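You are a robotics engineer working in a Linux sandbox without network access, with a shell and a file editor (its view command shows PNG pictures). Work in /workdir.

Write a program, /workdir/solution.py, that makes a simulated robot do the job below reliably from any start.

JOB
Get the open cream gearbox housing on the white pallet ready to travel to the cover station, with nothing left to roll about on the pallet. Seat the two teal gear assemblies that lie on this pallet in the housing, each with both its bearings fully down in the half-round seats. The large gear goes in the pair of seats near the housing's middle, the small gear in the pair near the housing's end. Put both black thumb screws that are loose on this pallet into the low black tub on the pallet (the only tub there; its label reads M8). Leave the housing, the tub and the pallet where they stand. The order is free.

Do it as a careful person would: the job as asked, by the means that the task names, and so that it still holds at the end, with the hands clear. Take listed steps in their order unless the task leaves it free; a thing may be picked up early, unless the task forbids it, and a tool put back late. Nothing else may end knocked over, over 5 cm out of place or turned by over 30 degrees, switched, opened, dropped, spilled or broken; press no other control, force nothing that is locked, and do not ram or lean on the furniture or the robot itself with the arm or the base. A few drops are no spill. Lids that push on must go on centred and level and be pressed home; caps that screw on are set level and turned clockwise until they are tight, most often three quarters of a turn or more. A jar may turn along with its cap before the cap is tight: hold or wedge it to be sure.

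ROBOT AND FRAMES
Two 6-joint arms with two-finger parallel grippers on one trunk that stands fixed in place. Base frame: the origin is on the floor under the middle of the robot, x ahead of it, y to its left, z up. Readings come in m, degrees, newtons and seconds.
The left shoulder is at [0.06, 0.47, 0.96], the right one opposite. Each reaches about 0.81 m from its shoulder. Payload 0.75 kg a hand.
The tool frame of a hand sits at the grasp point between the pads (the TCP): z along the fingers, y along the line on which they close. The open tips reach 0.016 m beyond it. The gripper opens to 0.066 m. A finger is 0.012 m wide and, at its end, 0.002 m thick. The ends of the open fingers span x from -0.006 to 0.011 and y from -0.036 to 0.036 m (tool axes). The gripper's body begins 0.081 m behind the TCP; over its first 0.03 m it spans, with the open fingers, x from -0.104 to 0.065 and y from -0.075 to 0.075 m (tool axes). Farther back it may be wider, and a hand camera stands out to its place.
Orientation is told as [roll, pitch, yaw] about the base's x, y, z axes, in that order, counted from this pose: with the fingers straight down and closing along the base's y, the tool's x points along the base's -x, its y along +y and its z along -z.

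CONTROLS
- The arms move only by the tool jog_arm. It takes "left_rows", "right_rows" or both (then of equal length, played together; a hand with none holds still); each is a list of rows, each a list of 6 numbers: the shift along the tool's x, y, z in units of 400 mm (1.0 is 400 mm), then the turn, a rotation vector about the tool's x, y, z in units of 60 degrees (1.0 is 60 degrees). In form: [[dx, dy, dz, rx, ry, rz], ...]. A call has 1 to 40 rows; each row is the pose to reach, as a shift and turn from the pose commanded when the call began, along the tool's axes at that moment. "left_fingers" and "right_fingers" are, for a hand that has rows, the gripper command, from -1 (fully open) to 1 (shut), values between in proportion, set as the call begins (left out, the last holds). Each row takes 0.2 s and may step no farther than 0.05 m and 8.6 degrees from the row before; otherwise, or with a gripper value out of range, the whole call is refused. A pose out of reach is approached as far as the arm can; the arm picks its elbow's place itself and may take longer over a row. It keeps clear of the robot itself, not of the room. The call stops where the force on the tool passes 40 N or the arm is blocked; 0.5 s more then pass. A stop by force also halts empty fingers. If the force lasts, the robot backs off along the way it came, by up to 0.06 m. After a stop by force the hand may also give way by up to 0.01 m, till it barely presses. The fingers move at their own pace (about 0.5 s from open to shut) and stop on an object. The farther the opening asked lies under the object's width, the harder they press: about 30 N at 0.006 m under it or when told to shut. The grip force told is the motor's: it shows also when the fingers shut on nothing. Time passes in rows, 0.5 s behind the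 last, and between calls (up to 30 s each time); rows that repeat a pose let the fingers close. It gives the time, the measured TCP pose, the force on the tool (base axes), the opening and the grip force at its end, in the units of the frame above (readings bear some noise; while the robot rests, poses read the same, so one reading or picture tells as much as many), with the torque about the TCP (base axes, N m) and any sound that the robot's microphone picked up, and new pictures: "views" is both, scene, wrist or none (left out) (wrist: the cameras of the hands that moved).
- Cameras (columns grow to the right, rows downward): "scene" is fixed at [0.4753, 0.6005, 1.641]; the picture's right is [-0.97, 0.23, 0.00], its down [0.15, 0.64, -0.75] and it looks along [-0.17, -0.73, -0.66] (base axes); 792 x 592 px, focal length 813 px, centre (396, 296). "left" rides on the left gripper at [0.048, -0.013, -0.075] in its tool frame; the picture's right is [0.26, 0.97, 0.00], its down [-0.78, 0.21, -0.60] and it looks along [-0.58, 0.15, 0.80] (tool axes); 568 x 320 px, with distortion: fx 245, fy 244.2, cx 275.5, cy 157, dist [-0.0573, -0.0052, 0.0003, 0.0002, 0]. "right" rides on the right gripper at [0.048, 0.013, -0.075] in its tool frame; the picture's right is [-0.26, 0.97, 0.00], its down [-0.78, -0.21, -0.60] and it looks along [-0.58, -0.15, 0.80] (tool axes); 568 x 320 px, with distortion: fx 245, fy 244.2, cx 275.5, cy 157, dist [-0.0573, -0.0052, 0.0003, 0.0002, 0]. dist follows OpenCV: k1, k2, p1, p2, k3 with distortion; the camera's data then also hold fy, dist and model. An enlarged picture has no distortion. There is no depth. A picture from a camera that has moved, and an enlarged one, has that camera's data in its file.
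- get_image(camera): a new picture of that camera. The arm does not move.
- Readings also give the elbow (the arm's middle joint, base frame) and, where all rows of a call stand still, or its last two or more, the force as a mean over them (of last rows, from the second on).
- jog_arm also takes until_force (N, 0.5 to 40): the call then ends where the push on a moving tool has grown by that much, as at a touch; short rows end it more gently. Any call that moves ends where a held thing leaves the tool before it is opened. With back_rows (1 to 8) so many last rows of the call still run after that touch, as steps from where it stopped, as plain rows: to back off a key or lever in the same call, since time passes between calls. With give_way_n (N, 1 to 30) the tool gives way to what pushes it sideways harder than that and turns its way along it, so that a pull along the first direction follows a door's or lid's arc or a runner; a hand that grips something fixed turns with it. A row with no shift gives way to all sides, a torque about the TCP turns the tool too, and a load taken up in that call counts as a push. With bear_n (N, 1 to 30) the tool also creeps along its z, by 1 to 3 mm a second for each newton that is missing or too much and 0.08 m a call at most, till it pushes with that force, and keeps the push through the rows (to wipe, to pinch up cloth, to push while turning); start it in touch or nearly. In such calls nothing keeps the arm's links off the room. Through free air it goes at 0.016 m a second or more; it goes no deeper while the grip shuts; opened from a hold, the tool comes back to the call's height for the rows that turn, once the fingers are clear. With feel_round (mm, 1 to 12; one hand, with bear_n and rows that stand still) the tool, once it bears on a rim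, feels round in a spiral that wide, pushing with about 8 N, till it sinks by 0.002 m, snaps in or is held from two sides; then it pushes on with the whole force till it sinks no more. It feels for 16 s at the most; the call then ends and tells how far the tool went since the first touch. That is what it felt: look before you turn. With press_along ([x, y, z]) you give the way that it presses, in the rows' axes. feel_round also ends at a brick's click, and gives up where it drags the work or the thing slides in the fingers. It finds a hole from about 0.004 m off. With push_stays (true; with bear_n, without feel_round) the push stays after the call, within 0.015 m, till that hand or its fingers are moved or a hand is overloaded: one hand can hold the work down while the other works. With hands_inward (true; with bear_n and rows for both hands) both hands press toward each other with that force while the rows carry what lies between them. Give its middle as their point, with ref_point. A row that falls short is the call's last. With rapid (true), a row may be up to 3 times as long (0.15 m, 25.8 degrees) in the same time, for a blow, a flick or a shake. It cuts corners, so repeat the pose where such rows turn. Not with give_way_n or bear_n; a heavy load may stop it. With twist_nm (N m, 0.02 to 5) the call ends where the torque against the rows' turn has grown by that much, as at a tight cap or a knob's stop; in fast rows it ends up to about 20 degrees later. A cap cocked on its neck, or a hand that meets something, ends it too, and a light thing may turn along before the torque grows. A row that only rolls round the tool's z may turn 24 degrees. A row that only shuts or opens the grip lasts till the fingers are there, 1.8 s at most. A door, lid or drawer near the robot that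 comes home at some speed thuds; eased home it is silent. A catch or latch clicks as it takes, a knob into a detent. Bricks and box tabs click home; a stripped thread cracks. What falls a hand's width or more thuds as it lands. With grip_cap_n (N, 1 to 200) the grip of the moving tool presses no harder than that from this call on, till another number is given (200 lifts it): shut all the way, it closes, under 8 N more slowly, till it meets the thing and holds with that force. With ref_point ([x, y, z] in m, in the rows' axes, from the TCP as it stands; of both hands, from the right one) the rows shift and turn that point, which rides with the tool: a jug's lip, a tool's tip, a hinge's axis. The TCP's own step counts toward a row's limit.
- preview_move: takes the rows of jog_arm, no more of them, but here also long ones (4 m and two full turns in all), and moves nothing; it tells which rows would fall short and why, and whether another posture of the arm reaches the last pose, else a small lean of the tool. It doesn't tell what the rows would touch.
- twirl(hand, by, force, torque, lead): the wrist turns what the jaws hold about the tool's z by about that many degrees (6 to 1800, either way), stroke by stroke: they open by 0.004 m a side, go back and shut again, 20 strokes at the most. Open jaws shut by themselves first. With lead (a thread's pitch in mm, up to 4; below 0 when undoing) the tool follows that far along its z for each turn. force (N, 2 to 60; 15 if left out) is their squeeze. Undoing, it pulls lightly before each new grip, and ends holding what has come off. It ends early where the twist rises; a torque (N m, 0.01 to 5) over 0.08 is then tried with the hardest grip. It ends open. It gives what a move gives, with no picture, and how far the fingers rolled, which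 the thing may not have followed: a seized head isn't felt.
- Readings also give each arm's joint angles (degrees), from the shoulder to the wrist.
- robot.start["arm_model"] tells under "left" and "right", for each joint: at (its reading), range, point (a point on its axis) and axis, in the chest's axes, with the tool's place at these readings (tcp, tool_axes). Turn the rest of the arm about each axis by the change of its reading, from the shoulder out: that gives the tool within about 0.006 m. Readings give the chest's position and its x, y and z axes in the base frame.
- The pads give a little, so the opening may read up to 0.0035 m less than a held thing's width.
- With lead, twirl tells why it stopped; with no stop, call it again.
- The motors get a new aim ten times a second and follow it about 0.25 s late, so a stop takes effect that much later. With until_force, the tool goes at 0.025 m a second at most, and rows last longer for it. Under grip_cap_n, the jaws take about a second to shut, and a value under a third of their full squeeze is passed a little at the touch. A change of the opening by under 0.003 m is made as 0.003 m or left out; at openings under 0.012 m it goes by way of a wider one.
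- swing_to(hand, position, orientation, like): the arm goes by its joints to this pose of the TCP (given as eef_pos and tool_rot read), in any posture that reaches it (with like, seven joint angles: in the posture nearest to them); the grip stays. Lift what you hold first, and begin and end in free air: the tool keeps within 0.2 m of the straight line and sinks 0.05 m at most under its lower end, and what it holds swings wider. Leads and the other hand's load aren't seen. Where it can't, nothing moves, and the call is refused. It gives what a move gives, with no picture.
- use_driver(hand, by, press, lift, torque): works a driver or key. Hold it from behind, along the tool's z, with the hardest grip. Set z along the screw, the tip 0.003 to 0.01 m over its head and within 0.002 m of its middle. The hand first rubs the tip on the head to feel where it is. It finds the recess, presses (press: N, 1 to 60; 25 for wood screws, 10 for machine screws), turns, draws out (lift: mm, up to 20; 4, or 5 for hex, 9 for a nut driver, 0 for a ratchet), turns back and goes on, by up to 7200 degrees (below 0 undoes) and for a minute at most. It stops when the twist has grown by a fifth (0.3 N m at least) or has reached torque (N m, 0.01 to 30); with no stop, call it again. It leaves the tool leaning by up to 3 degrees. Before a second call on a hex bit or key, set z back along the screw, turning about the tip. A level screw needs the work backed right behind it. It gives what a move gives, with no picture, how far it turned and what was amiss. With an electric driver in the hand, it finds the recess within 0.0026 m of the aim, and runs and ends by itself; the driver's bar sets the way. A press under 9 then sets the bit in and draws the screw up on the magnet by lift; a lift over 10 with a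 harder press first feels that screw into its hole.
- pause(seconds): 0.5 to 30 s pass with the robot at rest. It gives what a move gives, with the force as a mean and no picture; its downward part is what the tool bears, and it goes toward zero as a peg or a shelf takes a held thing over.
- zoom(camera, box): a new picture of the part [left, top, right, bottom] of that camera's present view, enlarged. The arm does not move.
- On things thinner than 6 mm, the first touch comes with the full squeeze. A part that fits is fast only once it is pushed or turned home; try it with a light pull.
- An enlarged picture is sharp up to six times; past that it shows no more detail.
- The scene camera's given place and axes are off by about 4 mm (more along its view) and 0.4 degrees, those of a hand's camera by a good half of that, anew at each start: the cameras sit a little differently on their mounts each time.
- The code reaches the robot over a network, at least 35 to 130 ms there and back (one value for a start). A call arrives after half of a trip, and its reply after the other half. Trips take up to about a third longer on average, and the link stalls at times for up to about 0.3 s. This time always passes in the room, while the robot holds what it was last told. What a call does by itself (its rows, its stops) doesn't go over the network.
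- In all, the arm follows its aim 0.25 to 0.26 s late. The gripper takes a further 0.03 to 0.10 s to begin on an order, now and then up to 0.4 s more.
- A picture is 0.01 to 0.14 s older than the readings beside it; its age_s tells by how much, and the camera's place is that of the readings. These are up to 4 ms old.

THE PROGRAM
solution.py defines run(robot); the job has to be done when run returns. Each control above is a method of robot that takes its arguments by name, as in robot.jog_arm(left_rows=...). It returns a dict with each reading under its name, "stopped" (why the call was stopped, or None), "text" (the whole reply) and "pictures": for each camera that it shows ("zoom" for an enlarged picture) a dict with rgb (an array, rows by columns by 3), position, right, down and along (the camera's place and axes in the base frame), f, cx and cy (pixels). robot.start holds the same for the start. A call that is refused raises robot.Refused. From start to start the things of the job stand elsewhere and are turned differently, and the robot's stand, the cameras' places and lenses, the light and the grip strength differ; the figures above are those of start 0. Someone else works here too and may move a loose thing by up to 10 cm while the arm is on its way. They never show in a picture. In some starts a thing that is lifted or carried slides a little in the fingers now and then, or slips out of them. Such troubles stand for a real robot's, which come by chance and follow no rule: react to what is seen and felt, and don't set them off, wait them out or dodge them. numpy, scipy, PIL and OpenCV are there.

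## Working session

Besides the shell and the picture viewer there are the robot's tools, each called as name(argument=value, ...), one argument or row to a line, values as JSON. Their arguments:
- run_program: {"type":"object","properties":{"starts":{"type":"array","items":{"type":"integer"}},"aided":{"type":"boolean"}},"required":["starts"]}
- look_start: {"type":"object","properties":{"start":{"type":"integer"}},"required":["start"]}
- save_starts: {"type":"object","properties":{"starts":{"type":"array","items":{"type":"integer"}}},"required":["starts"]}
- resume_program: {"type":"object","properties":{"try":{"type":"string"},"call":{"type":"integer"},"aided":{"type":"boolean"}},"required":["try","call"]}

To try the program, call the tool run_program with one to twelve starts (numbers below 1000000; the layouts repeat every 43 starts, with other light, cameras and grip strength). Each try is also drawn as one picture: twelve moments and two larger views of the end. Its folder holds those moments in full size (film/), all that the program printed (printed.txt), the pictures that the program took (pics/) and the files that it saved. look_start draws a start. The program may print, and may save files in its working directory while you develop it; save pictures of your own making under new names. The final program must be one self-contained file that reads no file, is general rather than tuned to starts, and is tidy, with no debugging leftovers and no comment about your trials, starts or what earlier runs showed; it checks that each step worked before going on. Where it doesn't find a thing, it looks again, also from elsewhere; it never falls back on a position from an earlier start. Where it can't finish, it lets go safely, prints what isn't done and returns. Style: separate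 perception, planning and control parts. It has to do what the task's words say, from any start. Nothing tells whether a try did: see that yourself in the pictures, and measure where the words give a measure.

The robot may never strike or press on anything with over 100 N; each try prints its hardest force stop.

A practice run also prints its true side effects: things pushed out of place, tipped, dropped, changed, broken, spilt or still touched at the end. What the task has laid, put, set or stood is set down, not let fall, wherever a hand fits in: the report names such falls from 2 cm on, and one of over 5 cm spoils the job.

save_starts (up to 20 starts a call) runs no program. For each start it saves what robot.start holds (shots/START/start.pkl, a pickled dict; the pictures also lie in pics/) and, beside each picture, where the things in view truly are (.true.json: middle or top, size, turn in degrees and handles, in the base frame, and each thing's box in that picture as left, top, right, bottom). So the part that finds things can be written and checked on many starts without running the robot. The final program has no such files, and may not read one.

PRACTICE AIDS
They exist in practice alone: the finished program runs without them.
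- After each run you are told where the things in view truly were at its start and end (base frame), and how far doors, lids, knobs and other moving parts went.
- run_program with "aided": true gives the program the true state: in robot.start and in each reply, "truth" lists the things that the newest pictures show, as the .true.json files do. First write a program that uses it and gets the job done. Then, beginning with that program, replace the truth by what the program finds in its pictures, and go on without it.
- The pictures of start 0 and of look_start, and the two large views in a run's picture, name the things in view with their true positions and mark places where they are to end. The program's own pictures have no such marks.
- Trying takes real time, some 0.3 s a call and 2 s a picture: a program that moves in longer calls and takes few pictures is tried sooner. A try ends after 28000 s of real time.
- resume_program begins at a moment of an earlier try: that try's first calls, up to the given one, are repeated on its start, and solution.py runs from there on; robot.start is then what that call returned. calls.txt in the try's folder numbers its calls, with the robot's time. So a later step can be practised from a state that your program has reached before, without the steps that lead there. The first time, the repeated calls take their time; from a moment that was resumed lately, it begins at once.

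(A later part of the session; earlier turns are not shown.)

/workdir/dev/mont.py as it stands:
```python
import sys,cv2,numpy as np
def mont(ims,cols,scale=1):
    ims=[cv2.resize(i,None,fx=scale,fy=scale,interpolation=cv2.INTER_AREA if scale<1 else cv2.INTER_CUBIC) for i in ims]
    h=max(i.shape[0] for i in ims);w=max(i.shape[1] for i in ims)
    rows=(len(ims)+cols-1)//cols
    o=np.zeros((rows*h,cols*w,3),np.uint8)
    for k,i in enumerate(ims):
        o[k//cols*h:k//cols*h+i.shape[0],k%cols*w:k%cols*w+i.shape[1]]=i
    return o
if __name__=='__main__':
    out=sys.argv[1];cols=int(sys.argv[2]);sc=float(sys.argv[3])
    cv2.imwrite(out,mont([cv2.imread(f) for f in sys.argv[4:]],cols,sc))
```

```bash
cd /workdir/runs/030_start217 && python ../../dev/mont.py /tmp/m1.png 2 0.9 v12.jpg v13.jpg v14.jpg v19.jpg v20.jpg v35.jpg; cd /workdir; cat src/c_perception.py
```

```text
# ======================================================================================
# Perception
# ======================================================================================

def camera_pose(picture):
    """The reported pose of a picture's camera: x right, y down, z along the view."""
    return pose_of(picture["position"], axes_from(np.array(picture["along"]), np.array(picture["down"])))


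class Camera:
    """A pinhole camera at a pose."""

    def __init__(self, pose, focal, centre, size):
        self.pose, self.focal, self.centre, self.size = pose, focal, np.array(centre), np.array(size)

    def at(self, pose):
        return Camera(pose, self.focal, self.centre, self.size)

    @property
    def eye(self):
        return self.pose[:3, 3]

    def project(self, points):
        local = (points - self.eye) @ self.pose[:3, :3]
        return self.centre + self.focal * local[..., :2] / np.maximum(local[..., 2:], 1e-3)

    def ray(self, pixels):
        flat = (np.asarray(pixels, float) - self.centre) / self.focal
        return unit(np.concatenate([flat, np.ones_like(flat[..., :1])], axis=-1) @ self.pose[:3, :3].T)

    def on_level(self, pixels, height):
        ray = self.ray(pixels)
        return self.eye + ray * (height - self.eye[2]) / np.minimum(ray[..., 2:], -1e-3)

    def inside(self, pixels, margin=3):
        return np.all((pixels >= margin) & (pixels <= self.size - 1 - margin), axis=-1)


class View(Camera):
    """An undistorted picture, with its camera."""
    BINS = 16

    def __init__(self, rgb, pose, focal, centre):
        super().__init__(pose, focal, centre, rgb.shape[1::-1])
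        self.rgb = rgb
        red, green, blue = cv2.split(cv2.GaussianBlur(self.rgb.astype(np.float32), (0, 0), 0.8))
        self.light = 0.4 * red + 0.4 * green + 0.2 * blue
        self.teal = np.clip((np.minimum(green, 1.25 * blue) - red) / (green + red + 25), 0, 0.35)
        level = cv2.GaussianBlur(self.light, (0, 0), 6) + 40
        self.gradients = [(cv2.Sobel(channel, cv2.CV_32F, 1, 0) / 8 * gain, cv2.Sobel(channel, cv2.CV_32F, 0, 1) / 8 * gain)
                          for channel, gain in ((self.light, 1 / level), (self.teal, 2.5))]
        self._responses = {}
        self.offset, self.carrier, self.place = None, self.pose, np.eye(4)

    @staticmethod
    def of(picture):
        return View(picture["rgb"], camera_pose(picture), picture["f"], (picture["cx"] - 0.5, picture["cy"] - 0.5))

    def plumb(self, middle, half, step):
        """The square round a point as seen from the same eye looking straight down, a pixel to a step on its level."""
        count = int(2 * half / step)
        camera = Camera(pose_of(self.eye, np.diag([1.0, -1.0, -1.0])), (self.eye - middle)[2] / step, (0, 0), (count, count))
        camera.centre = count / 2 - camera.project(middle)
        pixels = np.stack(np.meshgrid(range(count), range(count)), axis=-1)
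        source = self.project(camera.on_level(pixels, middle[2])).astype(np.float32)
        smooth = cv2.GaussianBlur(self.rgb, (0, 0), 0.3 * step * self.focal / norm(self.eye - middle))
        return View(cv2.remap(smooth, source, None, cv2.INTER_LINEAR, borderValue=(90, 90, 90)), camera.pose, camera.focal, camera.centre)

    def mount(self, offset, carrier, place):
        """Put the camera at its place on a carrier whose reported pose is off by the offset."""
        self.offset, self.carrier, self.place = offset, carrier, place
        self.pose = offset.true(carrier) @ place
        return self

    @staticmethod
    def sample(image, pixels):
        pixels = np.asarray(pixels, np.float32)
        grid = pixels.reshape(len(pixels), -1, 2)
        return cv2.remap(image, grid, None, cv2.INTER_LINEAR, borderMode=cv2.BORDER_REPLICATE).reshape(pixels.shape[:-1])

    def shows(self, colour, points):
        """Which of the points appear in the colour: teal, dark or black."""
        pixels = self.project(points)
        if colour == "teal":
            return self.sample(self.teal, pixels) > 0.12
        return self.sample(self.light, pixels) < {"dark": 0.52, "black": 0.4}[colour] * np.percentile(self.light, 90)

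    def response(self, channel, direction, either_way, slack):
        """How well each pixel lies near an edge that rises in one of BINS directions."""
        key = (channel, direction % (self.BINS // 2) if either_way else direction, either_way, slack)
        if key not in self._responses:
            angle = 2 * np.pi * direction / self.BINS
            gx, gy = self.gradients[channel]
            size = np.hypot(gx, gy) + 1e-6
            agreement = (gx * np.float32(np.cos(angle)) + gy * np.float32(np.sin(angle))) / size
            agreement = np.abs(agreement) if either_way else np.maximum(agreement, 0)
            value = agreement ** 6 * size ** 2 / (size ** 2 + 0.015 ** 2)
            value = cv2.dilate(value, np.ones((2 * slack - 1,) * 2, np.uint8))
            self._responses[key] = cv2.GaussianBlur(value, (0, 0), 0.7 * slack)
        return self._responses[key]


def unobstructed(points, eye, bodies, margin):
    """Which points can be seen from the eye past the bodies, found by walking along each ray."""
    length = norm(eye - points)
    direction = (eye - points) / length[:, None]
    clear = np.ones(len(points), bool)
    for body in bodies:
        nearest = np.sum((body.position - points) * direction, axis=1)
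        miss = norm(points + direction * nearest[:, None] - body.position)
        rays = np.flatnonzero(clear & (miss < body.shape.radius + margin))
        walked = np.maximum(2 * MM, nearest[rays] - body.shape.radius)
        end = np.minimum(length[rays], nearest[rays] + body.shape.radius)
        for _ in range(45):
            going = walked < end
            rays, walked, end = rays[going], walked[going], end[going]
            if not len(rays):
                break
            room = body.distance(points[rays] + direction[rays] * walked[:, None])
            hit = room < margin
            clear[rays[hit]] = False
            walked = np.where(hit, np.inf, walked + np.maximum(room - margin, 1.5 * MM))
    return clear


def in_sight(camera, points, bodies):
    """Which points lie well within the camera's picture and behind none of the bodies."""
    seen = camera.inside(camera.project(points), 12)
    seen[seen] = unobstructed(points[seen], camera.eye, bodies, -0.15 * MM)
    return seen


def visible_edges(view, body, others, margin=1.5 * MM):
    """The body's edges that neither it nor the other bodies hide."""
    edges = body.shape.edges(apply(inverse(body.pose), view.eye))
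    points = apply(body.pose, edges.point)
    keep = unobstructed(points, view.eye, [body], -0.15 * MM)
    keep[keep] = unobstructed(points[keep], view.eye, others, margin)
    return edges[keep]


def project_edges(view, pose, edges):
    """Pixels of the edges, and their normals in the picture, pointing up the expected slope."""
    pixels = view.project(apply(pose, edges.point))
    tangent = unit(view.project(apply(pose, edges.point + 1e-4 * edges.tangent)) - pixels)
    inward = view.project(apply(pose, edges.point + 1e-4 * edges.inward)) - pixels
    normal = tangent[:, ::-1] * (1, -1)
    flip = np.where(np.sum(normal * inward, axis=1) < 0, -1, 1) * np.where(edges.sign < 0, -1, 1)
    return pixels, normal * flip[:, None]


def slide_edges(view, pose, edges, reach, slack=2):
    """How well the edges match when slid over the picture by up to reach pixels each way."""
    pixels, normal = project_edges(view, pose, edges)
    direction = np.round(np.arctan2(normal[:, 1], normal[:, 0]) / (2 * np.pi) * View.BINS).astype(int) % View.BINS
    total = np.zeros((2 * reach + 1,) * 2, np.float32)
    for (u, v), channel, way, sign in zip(np.round(pixels).astype(int), edges.channel, direction, edges.sign):
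        u0, u1 = max(u - reach, 0), min(u + reach + 1, view.size[0])
        v0, v1 = max(v - reach, 0), min(v + reach + 1, view.size[1])
        if u0 < u1 and v0 < v1:
            patch = view.response(channel, way, sign == 0, slack)[v0:v1, u0:u1]
            total[v0 - v + reach:v1 - v + reach, u0 - u + reach:u1 - u + reach] += patch if sign else 0.6 * patch
    total /= max(len(edges), 1)
    _, score, _, place = cv2.minMaxLoc(total)
    return score, np.array(place, float) - reach


def match_edges(view, pose, edges, reach):
    """For each edge point: how far along its normal the picture's edge lies, and how strong it is."""
    pixels, normal = project_edges(view, pose, edges)
    offsets = np.arange(-reach - 0.5, reach + 0.6, 0.5)
    spots = pixels[:, None] + offsets[None, :, None] * normal[:, None]
    slope = np.zeros(spots.shape[:2])
    for channel, (gx, gy) in enumerate(view.gradients):
        these = edges.channel == channel
        if these.any():
            x, y = view.sample(gx, spots[these]), view.sample(gy, spots[these])
            rise = x * normal[these, :1] + y * normal[these, 1:]
            slope[these] = rise * (rise / (np.hypot(x, y) + 1e-6)) ** 4
    slope = np.where(edges.sign[:, None] == 0, np.abs(slope), slope)
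    before, here, after = slope[:, :-2], slope[:, 1:-1], slope[:, 2:]
    strength = np.where((here >= before) & (here > after) & (here > 0.004), here / (np.abs(here) + 0.02), 0)
    best = np.argmax(strength * np.exp(-0.5 * (offsets[1:-1] / (0.7 * reach)) ** 2), axis=1)
    row = np.arange(len(best))
    before, here, after = before[row, best], here[row, best], after[row, best]
    fine = 0.25 * (before - after) / np.minimum(before - 2 * here + after, -1e-9)
    return pixels, normal, offsets[1:-1][best] + np.clip(fine, -0.5, 0.5), strength[row, best] * view.inside(pixels)


class Fit:
    """A fitted pose, with the share of the edges in view that match and their number."""
    DOUBTFUL = {HOUSING: 0.6, TUB: 0.56, LARGE_GEAR: 0.42, SMALL_GEAR: 0.42, SCREW: 0.45}  # glints and shadows hide edges

    def __init__(self, shape, pose, share=0.0, count=0, information=None):
        self.pose, self.share, self.count, self.information = pose, share, count, information
        self.evidence = count * (share - self.DOUBTFUL.get(shape, 0.5))


def fit_edges(view, body, others, covariance, prior=None):
    """Refine a body's pose on the picture's edges.

    covariance tells how far the pose may be from the prior: three shifts and three turns, base axes.
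    """
    pose, prior = body.pose, body.pose if prior is None else prior
    stiffness = np.linalg.inv(covariance)
    blur = 1.5 if body.shape is TUB else 1.0  # its rounded edges run into shadow
    for step, reach in enumerate(blur * np.array([5, 4, 3, 2.5, 2, 2, 1.5])):
        if step % 3 == 0:
            edges = visible_edges(view, Body(body.shape, pose), others)
            edges = edges[view.inside(view.project(apply(pose, edges.point)))]
            if len(edges) < 8:
                return Fit(body.shape, pose)
        pixels, normal, offset, strength = match_edges(view, pose, edges, reach)
        points = apply(pose, edges.point)
        pull = np.stack([np.sum((view.project(points + 1e-5 * axis) - pixels) * normal, axis=1) / 1e-5 for axis in (X, Y, Z)], axis=1)
        jacobian = np.hstack([pull, np.cross(points - pose[:3, 3], pull)])
        back, change = difference(pose, prior), np.zeros(6)
        for _ in range(4):
            weight = strength / (1 + ((offset - jacobian @ change) / (0.4 * reach)) ** 2) ** 2
            information = jacobian.T @ (weight[:, None] * jacobian) + stiffness
            change = np.linalg.solve(information, jacobian.T @ (weight * offset) + stiffness @ back)
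        pose = changed(pose, change)
    matched = (strength > 0.25) & (np.abs(offset - jacobian @ change) < blur * np.clip(0.6 * MM * norm(pull), 1.0, 1.6))
    return Fit(body.shape, pose, matched.mean(), int(matched.sum()), information - stiffness)


def fit_near(view, body, others, covariance, reach, spins=(0.0,), depths=(1.0,)):
    """Fit a body that may show up to reach pixels from where it is expected, and turned in the picture."""
    edges = visible_edges(view, body, others)
    edges = edges[view.inside(view.project(apply(body.pose, edges.point)), -reach)]
    if len(edges) < 8:
        return Fit(body.shape, body.pose)
    edges = edges[::1 + len(edges) // 220]
    pivot = apply(body.pose, edges.point.mean(axis=0))
    sight, tries = pivot - view.eye, []
    for spin, depth in itertools.product(spins, depths):
        pose = shifted(turned(body.pose, spin * unit(sight), pivot), (depth - 1) * sight)
        score, slide = slide_edges(view, pose, edges, reach)
        tries.append((score, turned(pose, turn_onto(sight, view.ray(view.project(pivot) + slide)), view.eye)))
    tries.sort(key=lambda t: -t[0])
    fits = [fit_edges(view, Body(body.shape, pose), others, covariance, body.pose) for _, pose in tries[:3]]
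    return max(fits, key=lambda fit: fit.share * fit.count)


def spread_of(shift, turn):
    """A covariance from standard deviations in mm and degrees, one for all axes or one for each."""
    return np.diag(np.concatenate([np.broadcast_to(shift, 3) * MM, np.broadcast_to(turn, 3) * DEG]) ** 2)


def fit_expected(view, body, others, covariance):
    """Fit a body within the room that the covariance leaves it; None if too little of it is in view."""
    edges = visible_edges(view, body, others)
    points = apply(body.pose, edges.point)
    points = points[view.inside(view.project(points))]
    if len(points) < 25:
        return None
    middle = points.mean(axis=0)
    sight, distance = unit(middle - view.eye), norm(middle - view.eye)
    carry = carry_over(middle - body.position)[:3]
    shift = carry @ covariance @ carry.T
    along = np.sqrt(sight @ shift @ sight)
    across = np.sqrt(max(np.trace(shift) - along ** 2, 0))
    spin = np.sqrt(sight @ covariance[3:, 3:] @ sight)
    size = view.focal * np.sqrt(np.mean(norm(points - middle) ** 2)) / distance

    def steps(deviation):
        count = min(int(2 * deviation * size / 5 + 0.5), 2)
        return np.arange(-count, count + 1) * 2 * deviation / (count + 0.5)

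    reach = int(np.clip(2.5 * view.focal * across / distance, 10, 70))
    return fit_near(view, body, others, covariance, reach, steps(spin), 1 + steps(along / distance))


def search(view, shape, poses, reach, others, covariance):
    """Slide a shape level from each of the poses, by up to reach; returns the best places with their fits, the clearest first."""
    step, places = min(shape.radius / 50, 2.5 * MM), poses[:, :3, 3]
    middle = (places.min(axis=0) + places.max(axis=0)) / 2
    plumb = view.plumb(middle, np.abs(places - middle).max() + reach + 2 * shape.radius, step)
    tries = []
    for pose in poses:
        edges = visible_edges(plumb, Body(shape, pose), [])
        score, slide = slide_edges(plumb, pose, edges[::1 + len(edges) // 150], int(reach / step))
        tries.append((score, pose_of(plumb.on_level(plumb.project(pose[:3, 3]) + slide, pose[2, 3]), pose[:3, :3])))
    bodies = []
    for _, pose in sorted(tries, key=lambda t: -t[0]):
        if len(bodies) < 8 and all(norm(pose[:3, 3] - body.position) > 8 * MM or pose[:3, 0] @ body.pose[:3, 0] < 0.95 for body in bodies):
            bodies.append(Body(shape, pose))
    return sorted(((body, fit_near(view, body, others, covariance, 6)) for body in bodies), key=lambda found: -found[1].evidence)


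def likely_poses(view, shape, rests, pallet, others, cell):
    """The resting poses, placed in each cell of the pallet where the view shows the shape's colour."""
    poses, spots = [], apply(pallet.pose, PALLET.spots(4 * MM, -8 * MM))
    for height in np.unique(rests[:, 2, 3]):
        spots[:, 2] = height
        likely = spots[view.shows(shape.colour, spots)]
        cells = np.unique(np.round(likely[in_sight(view, likely, others)] * (1, 1, 0) / cell), axis=0) * cell
        poses += [shifted(rest, place) for rest in rests[rests[:, 2, 3] == height] for place in cells]
    return np.array(poses)


def coloured(view, body, others):
    """Whether a good part of the body is in sight, and shows its colour."""
    points = apply(body.pose, body.shape.swatch)
    seen = in_sight(view, points, others)
    return seen.mean() > 0.35 and view.shows(body.shape.colour, points[seen]).mean() > 0.6


class Offset:
    """How far the true pose of the scene camera lies from the reported one."""
    PRIOR = spread_of(5, 0.5)

    def __init__(self):
        self.values = np.zeros(len(self.PRIOR))

    def basis(self, reported):
        """The shift and turn that each of the values stands for, as columns."""
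        return np.eye(6)

    def true(self, reported):
        return changed(reported, self.basis(reported) @ self.values)

    def reported(self, true):
        guess = true
        for _ in range(2 if true.ndim > 2 else 3):
            guess = changed(true, -self.basis(guess) @ self.values)
        return guess

    def nudge(self, change):
        self.values = self.values + change


class HandOffset(Offset):
    """The same for a hand: the errors of six joints, a shift fixed in the tool, and a rest in base axes."""
    PRIOR = block_diag(np.diag([1.0, 1.0, 1.0, 3.0, 3.0, 3.0]) ** 2 * DEG ** 2, np.eye(3) * (1.2 * MM) ** 2, spread_of(2.5, 0.2))

    def __init__(self, jacobian):
        super().__init__()
        self.jacobian = jacobian

    def basis(self, reported):
        basis = np.zeros(reported.shape[:-2] + (6, 15))
        basis[..., :6], basis[..., :3, 6:9], basis[..., 9:] = self.jacobian(reported), reported[..., :3, :3], np.eye(6)
        return basis

    @staticmethod
    def drift(distance, sag):
        """What the offset may change by when the hand moves this far and the joints sag by this angle."""
        return block_diag(np.diag([0, sag, sag, sag, sag, 0]) ** 2, np.zeros((3, 3)),
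                          spread_of(min(0.15 + 8 * distance, 1.2), min(0.03 + 1.5 * distance, 0.25)))


class Belief:
    """A Kalman filter over the poses of the things and the offsets of the cameras that see them."""

    def __init__(self):
        self.sizes, self.covariance = {}, np.zeros((0, 0))

    def slot(self, member):
        start = sum(itertools.islice(self.sizes.values(), list(self.sizes).index(member)))
        return slice(start, start + self.sizes[member])

    def add(self, member, covariance):
        self.sizes[member] = len(covariance)
        self.covariance = block_diag(self.covariance, covariance)

    def remove(self, member):
        slot = self.slot(member)
        self.covariance = np.delete(np.delete(self.covariance, slot, 0), slot, 1)
        del self.sizes[member]

    def loosen(self, members, covariance):
        """Allow for one unknown change that these members share."""
        for a, b in itertools.product(members, repeat=2):
            self.covariance[self.slot(a), self.slot(b)] += covariance

    def _sighting(self, view, body):
        """How the pose in which the view shows the body depends on the members, and its covariance."""
        model = np.zeros((6, len(self.covariance)))
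        model[:, self.slot(body)] = np.eye(6)
        model[:, self.slot(view.offset)] = -carry_over(body.position - view.carrier[:3, 3]) @ view.offset.basis(view.carrier)
        return model, model @ self.covariance @ model.T + spread_of(0.4, 0.25)

    def expected(self, view, body):
        return self._sighting(view, body)[1]

    def update(self, view, body, fit):
        model, expected = self._sighting(view, body)
        gain = self.covariance @ model.T @ np.linalg.inv(expected)
        left = np.linalg.inv(np.linalg.inv(expected) + fit.information)
        change = gain @ difference(body.pose, fit.pose)
        self.covariance -= gain @ (expected - left) @ gain.T
        for member in self.sizes:
            member.nudge(change[self.slot(member)])
        view.mount(view.offset, view.carrier, view.place)


def convincing(fit, body, covariance):
    """Whether a fit rests on enough matching edges, and lies within the room that the covariance leaves."""
    if fit is None or fit.evidence < 8:
        return False
    change = difference(body.pose, fit.pose)
    return change @ np.linalg.solve(covariance, change) < 30


def fit_held(view, held, tool, screens):
    """The pose of a held thing, which may have slid in the fingers or, if heavy, swung round; None if it does not show."""
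    swings = np.array([0, 25, -25, 50, -50, 75, -75] if held.shape.mass else []) * DEG
    swung = [Body(held.shape, turned(held.pose, swing * tool[:3, 1], apply(tool, TIPS - 4 * MM * Z))) for swing in swings]
    for guesses, spread in (([held], spread_of(3, 4)), (swung, spread_of(5, 10))):
        fits = [(fit_expected(view, guess, screens, spread), guess) for guess in guesses]
        fits = [fit for fit, guess in fits if convincing(fit, guess, spread)]
        if fits:
            return max(fits, key=lambda fit: fit.evidence).pose
    return None


class World:
    """The pallet and the things on it, as far as they are known."""
    WORKSPACE = np.array([0.52, 0.05, 0.0])  # the middle of the ground that the arms share
    RESTING = spread_of((30, 30, 0.6), (0.3, 0.3, 5))  # how far a thing may be from the usual resting pose it is found in

    def __init__(self):
        self.belief, self.pallet, self.things = Belief(), None, []
        self.doubted = set()  # things that may no longer be where they were
        self.screws_in_tub = 0
        self.mirages = []  # places where a screw was made out from afar, but not from near by
        self.backdrop = None  # the scene as it was first seen

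    def add(self, body, covariance):
        self.things.append(body)
        self.belief.add(body, covariance)

    def remove(self, body):
        self.things.remove(body)
        self.doubted.discard(body)
        self.belief.remove(body)

    def all(self, shape):
        return [body for body in self.things if body.shape is shape]

    def one(self, shape):
        return next(iter(self.all(shape)), None)

    def others(self, body):
        return [other for other in self.things if other is not body]

    def missing(self):
        """The shapes of the things that are not accounted for."""
        shapes = [shape for shape in (HOUSING, TUB, *GEARS) if self.one(shape) in self.doubted | {None}]
        return [PALLET] * (self.pallet is None) + shapes + [SCREW] * (2 - self.screws_in_tub - len(self.all(SCREW)))

    def stir(self):
        """Allow for a push having rolled the pallet along its track, and shifted the things on it."""
        self.belief.loosen(self.things, spread_of((0.5, 4, 0), 0))
        for body in self.things:
            self.belief.loosen([body], spread_of((1, 1, 0), (0, 0, 0.5)))

    def observe(self, view, screens):
        """Learn from the things that the view shows about where they are expected, the clearest first; returns them."""
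        seen, pending = [], self.things
        while True:
            spreads = {body: self.belief.expected(view, body) for body in pending}
            fits = {body: fit_expected(view, body, screens + self.others(body), spreads[body]) for body in pending}
            good = [body for body in pending if convincing(fits[body], body, spreads[body])]
            if not good:
                self.doubted -= set(seen)
                return seen
            seen.append(max(good, key=lambda body: fits[body].evidence))
            self.belief.update(view, seen[-1], fits[seen[-1]])
            pending = [body for body in pending if fits[body] and body not in seen]

    def regain(self, view, screens):
        """If the view shows the housing clearly, but not where expected, doubt the camera's offset and the pallet's place."""
        def fit():
            return fit_expected(view, housing, screens + self.others(housing), self.belief.expected(view, housing))

        housing, covariance = self.one(HOUSING), self.belief.covariance.copy()
        near = housing and fit()
        if near and near.share < 0.55:
            self.belief.loosen([view.offset], view.offset.PRIOR)
            self.belief.loosen(self.things, spread_of((0, 10, 0), 0))
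            far = fit()
            if far.share > 0.75 and far.count > 45:
                self.mirages = []
            else:
                self.belief.covariance = covariance

    def plausible(self, view, body, others):
        """Whether a loose thing would be on the pallet, in a free place that shows its colour."""
        if body.shape is SCREW and any(TUB.contains(apply(inverse(tub.pose), body.position)) for tub in self.all(TUB)):
            return False
        if body.shape not in self.missing() and coloured(self.backdrop, body, []):  # one more must be new to the scene
            return False
        swatch = apply(body.pose, body.shape.swatch)
        return (PALLET.beyond(apply(inverse(self.pallet.pose), body.position)) < 2 * MM and coloured(view, body, others)
                and all(other.distance(swatch).min() > -5 * MM for other in others))

    def find(self, view, screens, shape, fallen=False):
        """Search the view for one more screw, or for the one thing of another shape."""
        former = None if shape is SCREW else self.one(shape)
        others, spread = screens + self.others(former), spread_of((30, 30, shape.odd_spread), 10) if fallen else self.RESTING
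        if shape is HOUSING:
            poses, reach = shifted(shape.rests, self.WORKSPACE), 0.3
        else:
            cell = min(shape.radius, 60 * MM)
            poses, reach = likely_poses(view, shape, shape.odd_rests if fallen else shape.rests, self.pallet, others, cell), 0.6 * cell
        for body, fit in search(view, shape, poses, reach, others, spread + spread_of(4, 0.6)) if len(poses) else []:
            doubt = 0.08 * sum(norm(fit.pose[:3, 3] - place) < 12 * MM for place in self.mirages)
            clear = fit.share > shape.least_share + doubt and fit.count > shape.least_count
            if clear and (shape is HOUSING or self.plausible(view, Body(shape, fit.pose), others)):
                if former:
                    self.remove(former)
                    former.pose, body = body.pose, former
                self.add(body, spread)
                self.belief.update(view, body, fit_edges(view, Body(shape, fit.pose), others, self.belief.expected(view, body), body.pose))
                return True
        return False

    def find_pallet(self, view, screens):
        """Search the view for the pallet that the housing stands on."""
        poses = shifted(PALLET.rests, self.one(HOUSING).position * (1, 1, 0))
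        _, fit = search(view, PALLET, poses, 0.17, screens + self.things, spread_of((10, 10, 5), (0.5, 0.5, 2)))[0]
        if fit.share > 0.6 and fit.count > 80:
            self.pallet = Body(PALLET, flat_pose(fit.pose[:3, 3] * (1, 1, 0) + PALLET_TOP * Z, yaw_of(fit.pose)))

    def locate(self, view, screens):
        """Search the view for the housing and for the pallet, as far as they are missing."""
        if HOUSING in self.missing():
            self.find(view, screens, HOUSING)
        if self.pallet is None and self.one(HOUSING):
            self.find_pallet(view, screens)

    def survey(self, view, screens, fallen):
        """Search the view for everything that is missing; if told so, also for what may have fallen."""
        self.locate(view, screens)
        for shape in self.missing() if self.pallet else ():
            if shape is not HOUSING and not self.find(view, screens, shape) and fallen and shape is not TUB:
                self.find(view, screens, shape, fallen)
```

View /tmp/m1.png

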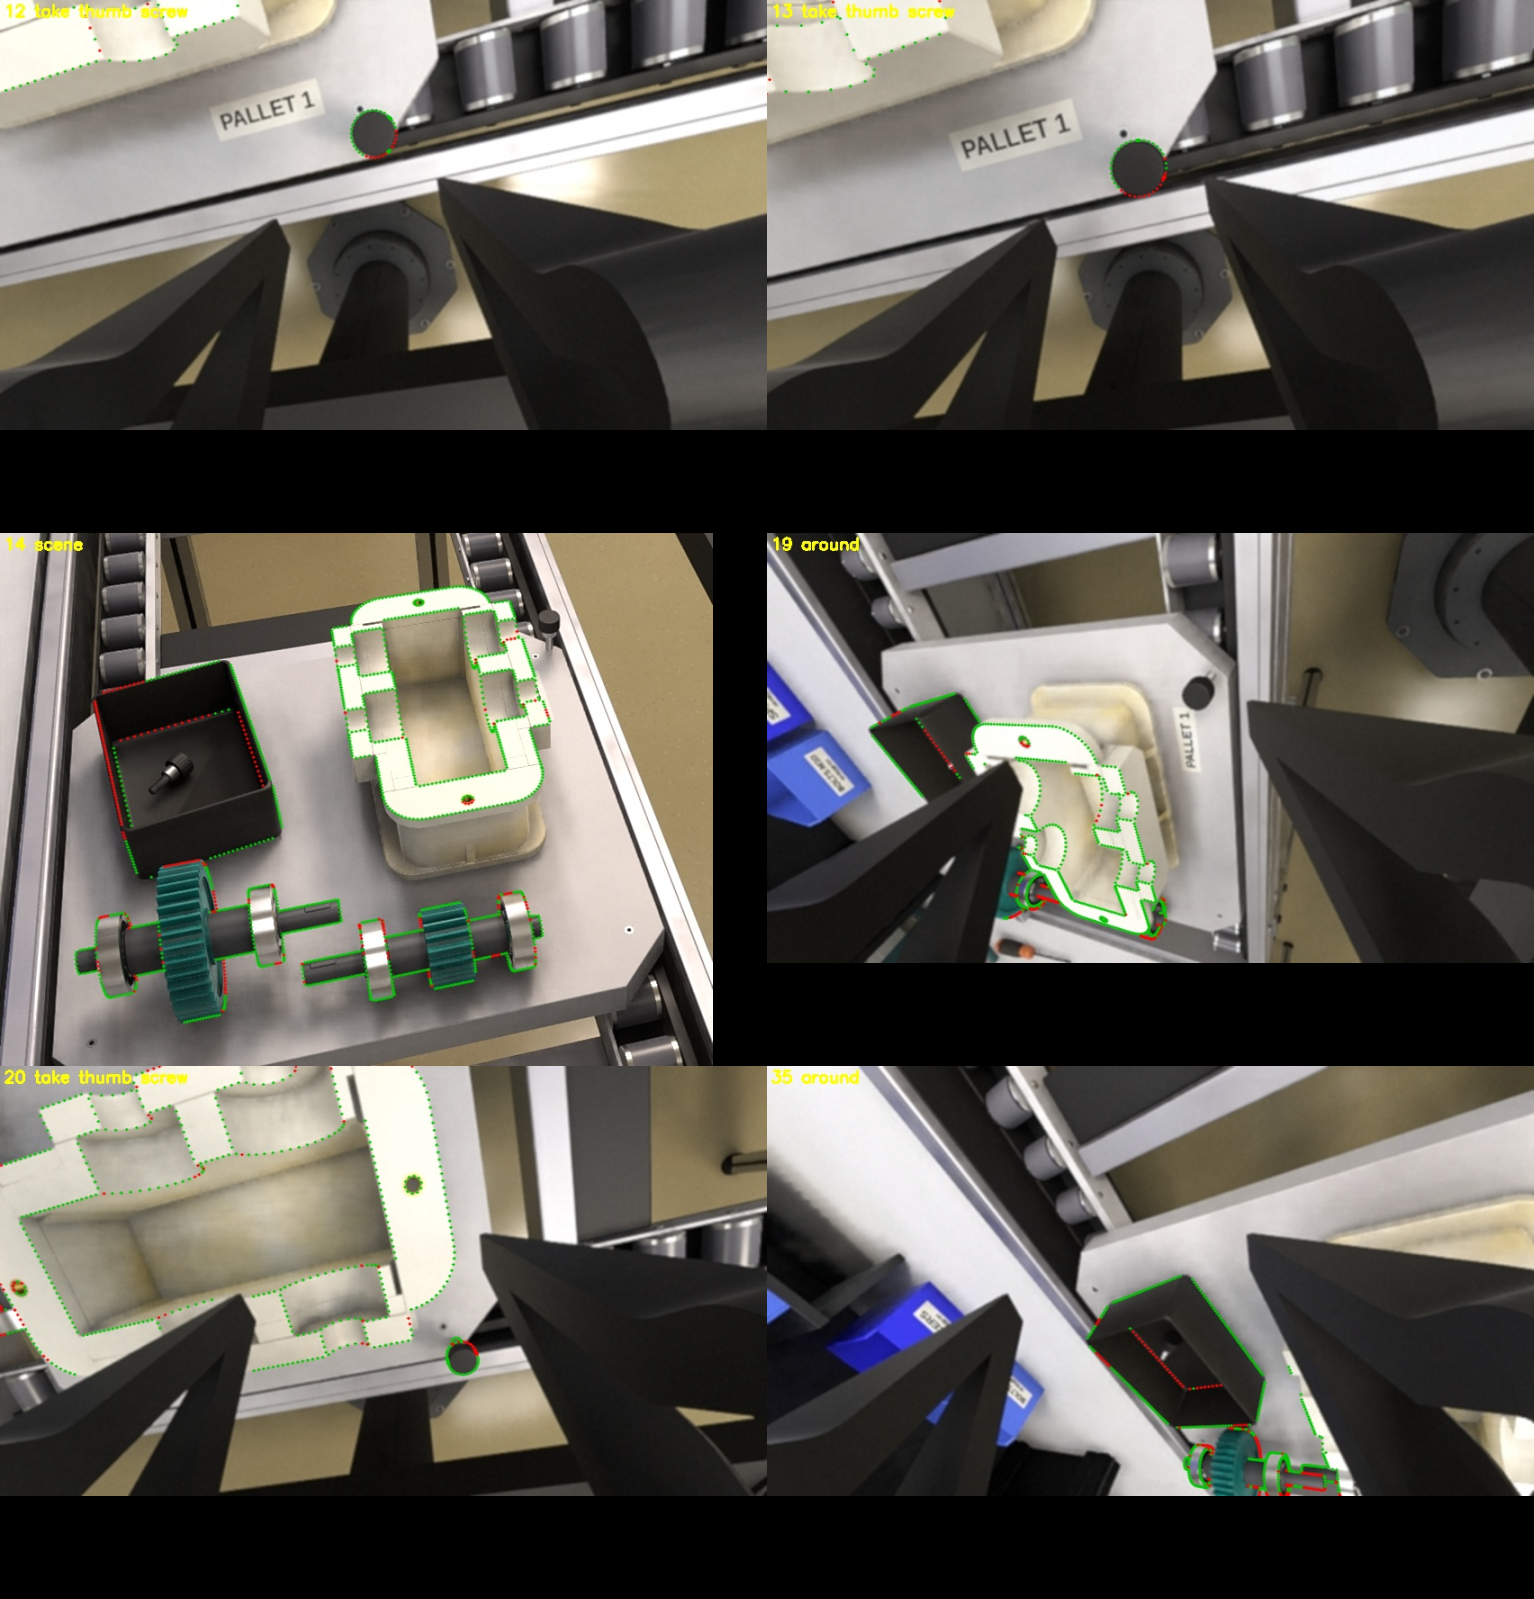

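```bash
cd /workdir/runs/030_start303 && grep -n "^==\|^!!" log.txt; awk '/== take small/{f=1} f' log.txt | cut -c1-200 | head -150
```

```text
45:== take thumb screw right t151
61:== put thumb screw right t180
111:== take small gear left t326
127:== put small gear left t350
128:!! Setback: there is no room to set the small gear down.
129:== put_back small gear left t350
130:== set_down small gear left t350
156:== take thumb screw right t383
173:== put thumb screw right t417
196:== take small gear left t460
213:== put small gear left t491
216:!! Setback: the small gear has slipped out of the fingers.
256:== take large gear left t649
271:== put large gear left t684
275:== set_down large gear left t693
340:!! Not done: a small gear was not found.
== take small gear left t326
  mv 10 miss [-0.1  0.5  0.6] 0.2deg |F| 5 sp33 gap 66.0
look 22 t334 housi 0.85/415 [3.8 2.8 0.3] | tub 0.94/84 [ 0.2  0.2 -0.3] | large 0.68/137 [0.5 0.2 0.2] | small 0.84/162 [ 0.  -0.2 -0.8]  off [-6.1 -6.6 -6.8  2.2  0.4 -0. ]  0.5s
  mv  7 miss [ 1.  -0.3 -7.8] 0.5deg |F|19 sp45 gap 45.9
look 23 t338 -housi 0.55/196 [ 0.1  0.1 -0. ] | tub 1.00/63 [-0.1  0.2 -0.8] | large 0.79/111 [ 0.1  0.  -0.1] | small 0.79/260 [-0.4 -0.1 -0.2]  off [-6.2 -6.6 -6.7  2.1  0.5 -0.2]  0.7s
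  mv  6 miss [ 1.6 -0.6 -0.1] 0.4deg |F| 6 sp45 gap 45.9
look 24 t341 housi 0.68/237 [-0.2  0.2  0.4] | tub 0.98/60 [-0.2 -0.1 -0. ] | large 0.83/73 [ 0.1 -0.1  0.2] | small 0.79/222 [-0.1  0.1  0.1]  off [-6.2 -6.6 -6.7  2.1  0.3 -0.2]  0.6s
  mv  4 miss [ 1.8 -0.3 -1.5] 0.3deg |F|21 sp43 gap 45.9
  mv  1 miss [-0.1 -0.  -1.2] 0.3deg |F| 7 sp45 gap 45.9
  settled [-0.3  0.  -1.2] (2, 2, 2.5)
look 25 t345 housi 0.66/154 [-0.  -0.  -0.2] | tub 0.83/45 [-0.5 -0.2  0.4] | -large 0.63/33 [ 0. -0.  0.] | small 0.87/208 [ 0.3 -0.   0.3]  off [-6.  -6.4 -6.7  2.1  0.2 -0.2]  0.6s
  settled [ 0.2 -0.3 -1.4] (2.5, 2.5, 3)
look 26 t347 *small 0.84/198 [0.3 0.6 0.3] | housi 0.73/119 [-0.2  0.1 -0.2] | -large 0.61/37 [-0.  0. -0.]  off [-6.  -6.4 -6.7  2.1  0.2 -0.2]  0.4s
  mv  4 miss [0.7 0.9 4.3] 0.5deg |F|23 sp34 gap 26.7
  mv  1 miss [ 0.4  0.9 -0.3] 0.3deg |F|11 sp36 gap 26.7
look 27 t350 *small 0.79/186 [-0.1 -0.3 -0.2] | housi 0.76/198 [-0.3  0.3  0. ] | large 0.72/36 [ 0.  -0.1  0. ]  off [-5.7 -6.4 -6.7  2.1  0.2  0. ]  0.4s
== put small gear left t350
!! Setback: there is no room to set the small gear down.
== put_back small gear left t350
== set_down small gear left t350
  rest 1.2 [-22.    0.3   0.  -54.5] [520.6 124.4 944.7] sp39 [ 2.7 10.7 24.9  2.7 10.5 24.6]
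  mv  5 miss [-1.1  1.4 -0.2] 0.5deg |F|20 sp28 gap 26.7
look 28 t353 *small 0.73/175 [-0.   0.1 -0.1] | housi 0.77/214 [0.3 0.1 0.1] | large 0.61/56 [-0.  -0.1 -0.1]  off [-5.4 -6.2 -6.6  2.1  0.1  0.2]  0.4s
  rest 1.2 [-22.6   0.3   0.  -54.4] [520.6 124.4 944.7] sp41 [-4.9  2.8 39.5 -4.9  3.1 39.1]
  mv  2 miss [-0.7  0.1  0.8] 0.1deg |F|11 sp32 gap 26.7
  mv  1 miss [-0.1  0.7  0.2] 0.4deg |F|19 sp32 gap 26.7
  settled [-0.1  0.9  0.7] (0.8, 2, 3)
  mv 22 miss [0.  0.2 1. ] 0.3deg |F|18 sp38 gap 26.7
look 29 t361 *small 0.83/196 [-0.1  0.1 -0. ] | housi 0.71/167 [-0.7  1.   0.2] | -large 0.56/32 [-0.4 -0.5 -0. ]  off [-5.7 -6.5 -6.8  2.1  0.1  0. ]  0.4s
  bearings small [-0.4 -0.7 10.4 -0.4 -0.7 11.1] True
  mv  2 miss [-0.   0.1  1.3] 0.2deg |F| 9 sp41 gap 26.7
  settled [-0.3  0.2  1.3] (2, 2, 2.5)
look 30 t362 *small 0.86/203 [-0.2  0.1  0.1] | housi 0.79/97 [0.1 0.7 0.1] | -large 0.60/37 [-0.5 -1.  -0. ]  off [-5.8 -6.6 -6.9  2.1  0.1 -0.1]  0.6s
  bearings small [-0.1 -1.3  0.9 -0.  -0.8  1.5] True
  mv  2 miss [ 1.2  1.2 -1. ] 0.4deg |F|12 sp37 gap 38.7
  mv  6 miss [-0.6 -0.6 -1.3] 0.4deg |F|17 sp30 gap 38.7
look 31 t369 housi 0.78/380 [ 0.9 -0.8  0.8] | tub 0.92/80 [-0.3 -0.2 -0.1] | large 0.75/85 [ 0.  -0.6 -0.1] | small 0.85/272 [ 0.  -3.9 -2. ]  off [-5.8 -5.1 -6.9  2.2  0.2  0.2]  0.6s
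  mv  6 miss [ 0.4  0.8 -6. ] 0.9deg |F| 9 sp34 gap 65.7
look 32 t373 housi 0.87/472 [-0.2 -0.3  0.1] | tub 0.97/63 [ 0.1  0.6 -0.4] | large 0.68/108 [-0.2  0.3 -0.1] | small 0.78/249 [-0.   0.4  0.1]  off [-5.4 -4.9 -6.9  2.1  0.1  0.2]  0.5s
  mv 27 miss [-0.8 -1.1 -0.6] 0.5deg |F| 3 sp182 gap 65.7
  confirm [0.  0.1 0.1 0.  0.  0. ] lag [ 0.1 -0.5 -0.5  0.3  0.1 -0.4] t382.6
find thumb screw  True 0.71/62 0.50/35 0.50/5 [ 387.9 -151.4  948.5] 0.7s
find thumb screw  False 0.51/36 0.50/5 0.00/0  0.7s
find thumb screw fallen False 0.70/44 0.68/42 0.57/25  4.2s
scene 33 t383 housi 0.95/518 [ 0.2 -0.6 -0.3] | tub 0.71/149 [-0.7 -1.1  0. ] | large 0.82/278 [-0.6  0.2  0.1] | small 0.85/278 [ 0.4  0.3 -0.1] missing []
== take thumb screw right t383
  mv 30 miss [-1.9 -2.5  2.6] 0.5deg |F|23 sp35 gap 66.0
look 34 t402 housi 0.95/359 [ 1.6 -0.8 -0.2] | thumb 0.70/43 [-0.3  0.6  0.1]  off [-3.4 -3.6  0.1 -1.4  0.1 -2.1]  0.2s
  mv  8 miss [ 2.4  2.5 -1.4] 0.3deg |F| 8 sp131 gap 44.0
look 35 t405 housi 1.00/47 [ 0.  -0.   0.1] | thumb 0.91/49 [-0.   0.2 -0.6]  off [-1.7 -3.6  1.3 -1.5 -0.3 -1.6]  0.2s
  mv  7 miss [ 0.6  0.8 -4.6] 0.5deg |F| 9 sp146 gap 44.0
look 36 t408 thumb 0.81/44 [-0.3  0.3  0.1]  off [-1.8 -3.3  1.2 -1.5 -0.3 -1.4]  0.1s
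  mv  3 miss [-0.4 -1.4 -2.1] 0.3deg |F| 8 sp155 gap 44.0
  mv  1 miss [-0.  -1.2 -0.1] 0.4deg |F|12 sp158 gap 44.0
  settled [-0.5 -1.6  0.1] (2, 2, 2.5)
look 37 t411 thumb 0.74/40 [-0.2  0.6 -0.5]  off [-2.  -3.2  1.4 -1.5 -0.2 -1.2]  0.1s
  mv  1 miss [ 0.9 -0.6 -0.7] 0.2deg |F| 6 sp159 gap 44.0
  settled [ 0.2 -1.3  0.2] (2.5, 2.5, 3)
look 38 t414 *thumb 0.91/30 [-0.  -0.6  0.2]  off [-2.  -3.2  1.3 -1.5 -0.2 -1.2]  0.1s
  mv  4 miss [-2.9  2.2  5.1] 0.5deg |F|10 sp146 gap 16.1
  mv  1 miss [-0.6  0.9 -1. ] 0.3deg |F|10 sp150 gap 16.1
look 39 t417 *thumb 0.88/29 [0. 0. 0.] | housi 0.96/25 [-0.2  0.4  0.2]  off [-1.8 -3.7  1.2 -1.5 -0.1 -1.3]  0.2s
== put thumb screw right t417
  rest 11.1 [  35.9  -31.9    0.  -163. ] [664.6 -98.4 979. ] sp24 
  mv 65 miss [ 0.8  0.7 -5.4] 0.5deg |F|22 sp34 gap 16.1
look 40 t435 -*thumb 0.62/21 [-2.3 -0.8 -2.1] | housi 1.00/73 [-0.  -0.9 -0.3] | tub 0.92/153 [ 0.1 -0.2  1.9] | large 0.66/129 [-0.3 -0.1 -0.4] | small 0.75/109 [0.1 0.2 0. ]  off [-6.   0.7 -6.9 -1.
  rest 11.1 [  35.9  -31.9    0.  -163. ] [664.6 -98.3 979.1] sp23 
  mv  6 miss [-1.1 -0.1  1. ] 0.1deg |F|19 sp26 gap 16.1
look 41 t438 -*thumb 0.53/17 [-0.1  0.3 -1.4] | tub 0.84/135 [ 0.2  0.2 -0.1] | large 0.65/105 [ 0.3  0.1 -0.3] | small 0.86/102 [-0.3  0.   0.1]  off [-6.7  0.9 -7.  -1.   1.7 -0.4]  0.3s
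  rest 11.3 [  35.9  -31.9    0.  -163. ] [664.6 -98.3 979.1] sp22 
  mv  4 miss [ 1.2  1.4 -5.8] 0.1deg |F|21 sp19 gap 16.1
  mv  1 miss [-0.5 -0.4 -5.8] 0.3deg |F|22 sp21 gap 16.1
  settled [ 0.2  0.  -5.7] (3, 3, 2.5)
  settled [ 0.2  0.  -0.7] (3, 3, 2.5)
  settled [ 0.2  0.  -0.7] (3, 3, 2.5)
  settled [ 0.2  0.  -0.7] (3, 3, 2.5)
  settled [ 0.2  0.  -0.7] (3, 3, 2.5)
  mv  2 miss [ 1.5 -1.1  5.7] 0.7deg |F|15 sp17 gap 28.2
  mv  1 miss [ 0.2  0.1 -0.2] 0.3deg |F|21 sp18 gap 28.2
  mv  7 miss [-0.1  1.5  2.9] 0.4deg |F|24 sp35 gap 28.2
  mv 37 miss [0.1 0.2 0.1] 0.2deg |F| 3 sp187 gap 28.2
  confirm [ 0.   0.   0.1 -0.   0.  -0.1] lag [-0.2 -0.5 -0.6 -0.1  0.3 -0.4] t459.8
find thumb screw  False 0.65/24 0.00/0 0.00/0  0.6s
find thumb screw fallen False 0.65/40 0.59/44 0.52/22  3.6s
scene 42 t460 housi 0.95/515 [ 0.   0.3 -0.2] | tub 0.66/137 [0.  0.1 0. ] | large 0.83/282 [-0.  -0.1  0.1] | small 0.85/277 [-0.  -0.3  0.1] missing []
== take small gear left t460
  mv 28 miss [-4.2  0.5 12.4] 1.0deg |F|13 sp35 gap 65.7
look 43 t474 housi 0.83/430 [ 0.2  0.6 -0.2] | tub 0.95/73 [ 0.7 -0.3  0.1] | large 0.62/134 [ 0.4  0.3 -0.2] | small 0.84/121 [-0.1  0.  -0.3]  off [-6.  -5.9 -7.2  2.1  0.2 -0.1]  0.4s
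  mv  9 miss [-0.2  0.7  3.1] 0.4deg |F| 3 sp39 gap 45.9
look 44 t478 housi 0.73/261 [-0.3  0.2  0. ] | tub 1.00/51 [ 0.4  0.2 -0.2] | large 0.76/137 [ 0.3 -0.6 -0.1] | small 0.82/274 [-0.4 -0.2 -0.2]  off [-6.1 -5.8 -7.   2.1  0.4 -0.2]  0.5s
  mv  7 miss [-0.6  1.1 -0.1] 0.5deg |F|13 sp42 gap 45.9
look 45 t481 housi 0.73/262 [-0.4 -0.1  0.1] | tub 1.00/51 [ 0.2  0.1 -0.2] | large 0.75/70 [ 0.2 -0.4  0.3] | small 0.83/231 [-0.2 -0.6 -0.4]  off [-6.1 -5.3 -6.6  2.1  0.3 -0.2]  0.5s
  mv  4 miss [ 0.3  0.5 -2.4] 0.3deg |F| 4 sp46 gap 45.9
  mv  1 miss [ 0.9 -0.   3. ] 0.3deg |F|10 sp46 gap 45.9
  mv  1 miss [-0.8  2.  -0.6] 0.4deg |F| 3 sp46 gap 45.9
  mv  1 miss [ 1.2 -1.4  0.7] 0.4deg |F|17 sp46 gap 45.9
  settled [ 1.  -1.4  2.3] (2, 2, 2.5)
look 46 t487 housi 0.66/225 [-0.   0.  -0.2] | tub 0.87/41 [-0.4 -0.1  0.2] | large 0.67/43 [-0.3  0.1 -0.2] | small 0.88/215 [-0.1 -0.   0. ]  off [-6.  -5.4 -6.5  2.1  0.2 -0.4]  0.5s
  settled [ 1.5 -1.9  2.2] (2.5, 2.5, 3)
look 47 t489 *small 0.90/198 [0.9 1.4 0.4] | -housi 0.64/163 [-0.2  0.1  0.2] | large 0.71/49 [-0.   0.1 -0.1]  off [-5.9 -5.5 -6.4  2.1  0.2 -0.4]  0.4s
  mv  4 miss [1.1 1.3 3. ] 0.5deg |F|18 sp36 gap 26.7
look 48 t491 *small 0.85/180 [ 0.1 -0.2 -0.1] | housi 0.71/182 [-0.4  0.3  0.3] | large 0.77/43 [ 0.2 -0.3  0.3]  off [-5.6 -5.3 -6.8  2.1  0.3 -0.1]  0.4s
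== put small gear left t491
  rest 8.2 [-58.1  -1.2   0.  -38. ] [490.8 -94.4 998.4] sp20 [ 35.4 231.2 -25.8  35.3 228.9 -27.5]
  STOP row 8 ( he held thing left the tool; t spare 29
!! Setback: the small gear has slipped out of the fingers.
  mv  6 miss [-1.7 -0.8  6.7] 1.0deg |F| 7 sp28 gap 0.0
  mv  1 miss [-0.8 -0.8  1. ] 0.3deg |F|11 sp31 gap 0.0
  mv 25 miss [ 0.8  0.7 -4.3] 0.8deg |F| 3 sp184 gap 0.0
  confirm [-0.5  0.   0.6  0.2  0.   0.4] lag [-0.4 -0.2 -0.9  0.4  0.3 -0.3] t507.0
find small gear  False 0.10/4 0.06/4 0.12/13  1.3s
find small gear fallen False 0.00/0 0.41/124 0.20/8  6.9s
find thumb screw  False 0.48/28 0.44/4 0.33/7  0.7s
find thumb screw fallen False 0.69/43 0.59/44 0.45/18  3.9s
scene 49 t507 housi 0.95/515 [ 0.3 -0.2 -0.1] | tub 0.72/151 [-0.4 -0.2  0. ] | large 0.83/281 [-0.3  0.1  0.1] missing ['small gear']
  mv 25 miss [-0.3 -4.1  7.7] 0.7deg |F|13 sp59 gap 66.0
look 50 t530 housi 0.99/296 [-0.7  0.2 -0.1] | tub 0.97/177 [0.2 0.2 0.4] | large 0.75/248 [ 0.5 -0.1 -0.2]  off [-1.6 -2.8  0.3 -1.2  0.3 -2.2]  0.3s
find small gear  False 0.46/31 0.44/26 0.00/0  0.8s
find small gear fallen False 0.50/121 0.47/110 0.46/118  7.9s
  mv 25 miss [ 0.1  0.  -2.6] 0.9deg |F|11 sp189 gap 66.0
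  confirm [-0.7 -0.1  0.3 -0.   0.1 -0. ] lag [-0.1 -0.4 -0.7 -0.   0.1 -0.2] t549.2
  mv 28 miss [-2.9  3.1  9.1] 0.9deg |F|25 sp42 gap 66.0
look 51 t557 housi 0.91/264 [-1.3 -1.4 -0.6] | tub 0.87/87 [ 0.3  0.9 -0.7] | large 0.56/131 [0.4 0.  0.3]  off [ 2.1 -1.2 -1.   0.8 -1.4  1.1]  0.3s
find small gear  False 0.77/10 0.00/0 0.00/0  1.1s
find small gear fallen False 0.62/34 0.47/104 0.46/109  15.1s
  mv 23 miss [ 1.7 -4.7 -9.2] 0.7deg |F| 9 sp41 gap 66.0
look 52 t582 housi 0.92/446 [-0.   0.2  0.6] | tub 0.91/72 [ 0.6  0.3 -0.1] | large 0.74/176 [ 0.5 -0.3 -0.1]  off [-2.3 -2.5 -3.5  1.2 -0.8  0.9]  0.3s
find small gear  False 0.45/39 0.00/0 0.36/8  0.8s
find small gear fallen False 0.44/38 0.42/92 0.00/0  10.8s
  mv 27 miss [-2.  -1.4 -0.5] 0.6deg |F| 9 sp183 gap 66.0
  confirm [ 0.   0.1  0.1 -0.  -0.   0.1] lag [ 0.  -0.2 -0.5  0.1 -0.  -0.3] t604.8
  mv 25 miss [-2.8 -1.5  4.6] 0.3deg |F|23 sp43 gap 66.0
look 53 t612 housi 0.99/181 [-0.1  0.1  0.1] | tub 0.98/196 [-0.3  0.   0.1] | large 0.68/221 [-0.2  0.2 -0.1]  off [-1.8 -2.7 -0.1 -1.3  0.5 -2.2]  0.3s
find small gear  False 0.62/18 0.47/27 0.49/20  0.7s
find small gear fallen False 0.46/98 0.46/59 0.44/95  7.2s
  mv 12 miss [-0.5 -1.6  1.8] 0.4deg |F|16 sp79 gap 66.0
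look 54 t626 housi 0.96/452 [-0.1 -0.5  0.1] | tub 0.93/137 [-0.2 -0.2  0.5]  off [ 0.8 -3.   1.6 -1.2 -0.5 -2.2]  0.2s
find small gear  False 0.27/18 0.31/26 0.10/10  0.6s
find small gear fallen False 0.31/26 0.20/16 0.24/22  3.0s
  mv 26 miss [ 0.  -1.1  0.1] 0.5deg |F| 9 sp187 gap 66.0
  confirm [-0.1  0.   0.2 -0.   0.  -0.2] lag [ 0.1 -0.2 -0.7 -0.   0.1 -0. ] t641.0
  mv 26 miss [-4.2  0.1  1.9] 0.3deg |F|20 sp43 gap 66.0
look 55 t649 housi 0.93/233 [-0.1 -0.2 -0.2] | tub 0.94/183 [ 0.3 -0.5 -0.4] | large 0.76/187 [0.2 0.1 0.1]  off [-2.1 -2.5 -3.3  1.4 -0.4  0.9]  0.4s
find small gear  False 0.00/0 0.00/0 0.41/33  0.8s
find small gear fallen False 0.47/29 0.00/0 0.33/30  9.0s
== take large gear left t649
  mv 42 miss [-0.1 -1.4 -1. ] 0.7deg |F|12 sp71 gap 66.0
look 56 t670 housi 0.94/477 [-1.7  2.4  1.2] | tub 0.85/136 [0.5 0.1 0.2] | large 0.66/205 [-0.7 -0.1  0.2]  off [ -4.6  -9.4 -10.5   1.5   0.6  -1.3]  0.4s
  mv  7 miss [-2.  -1.3 -0.3] 0.5deg |F| 3 sp66 gap 52.1
look 57 t674 housi 0.95/286 [0.2 0.3 0.4] | tub 0.81/79 [ 0.2 -0.  -0. ] | large 0.65/214 [-0.5 -0.2  0.2]  off [ -4.8 -10.2 -10.4   1.5   0.7  -1.5]  0.4s
```

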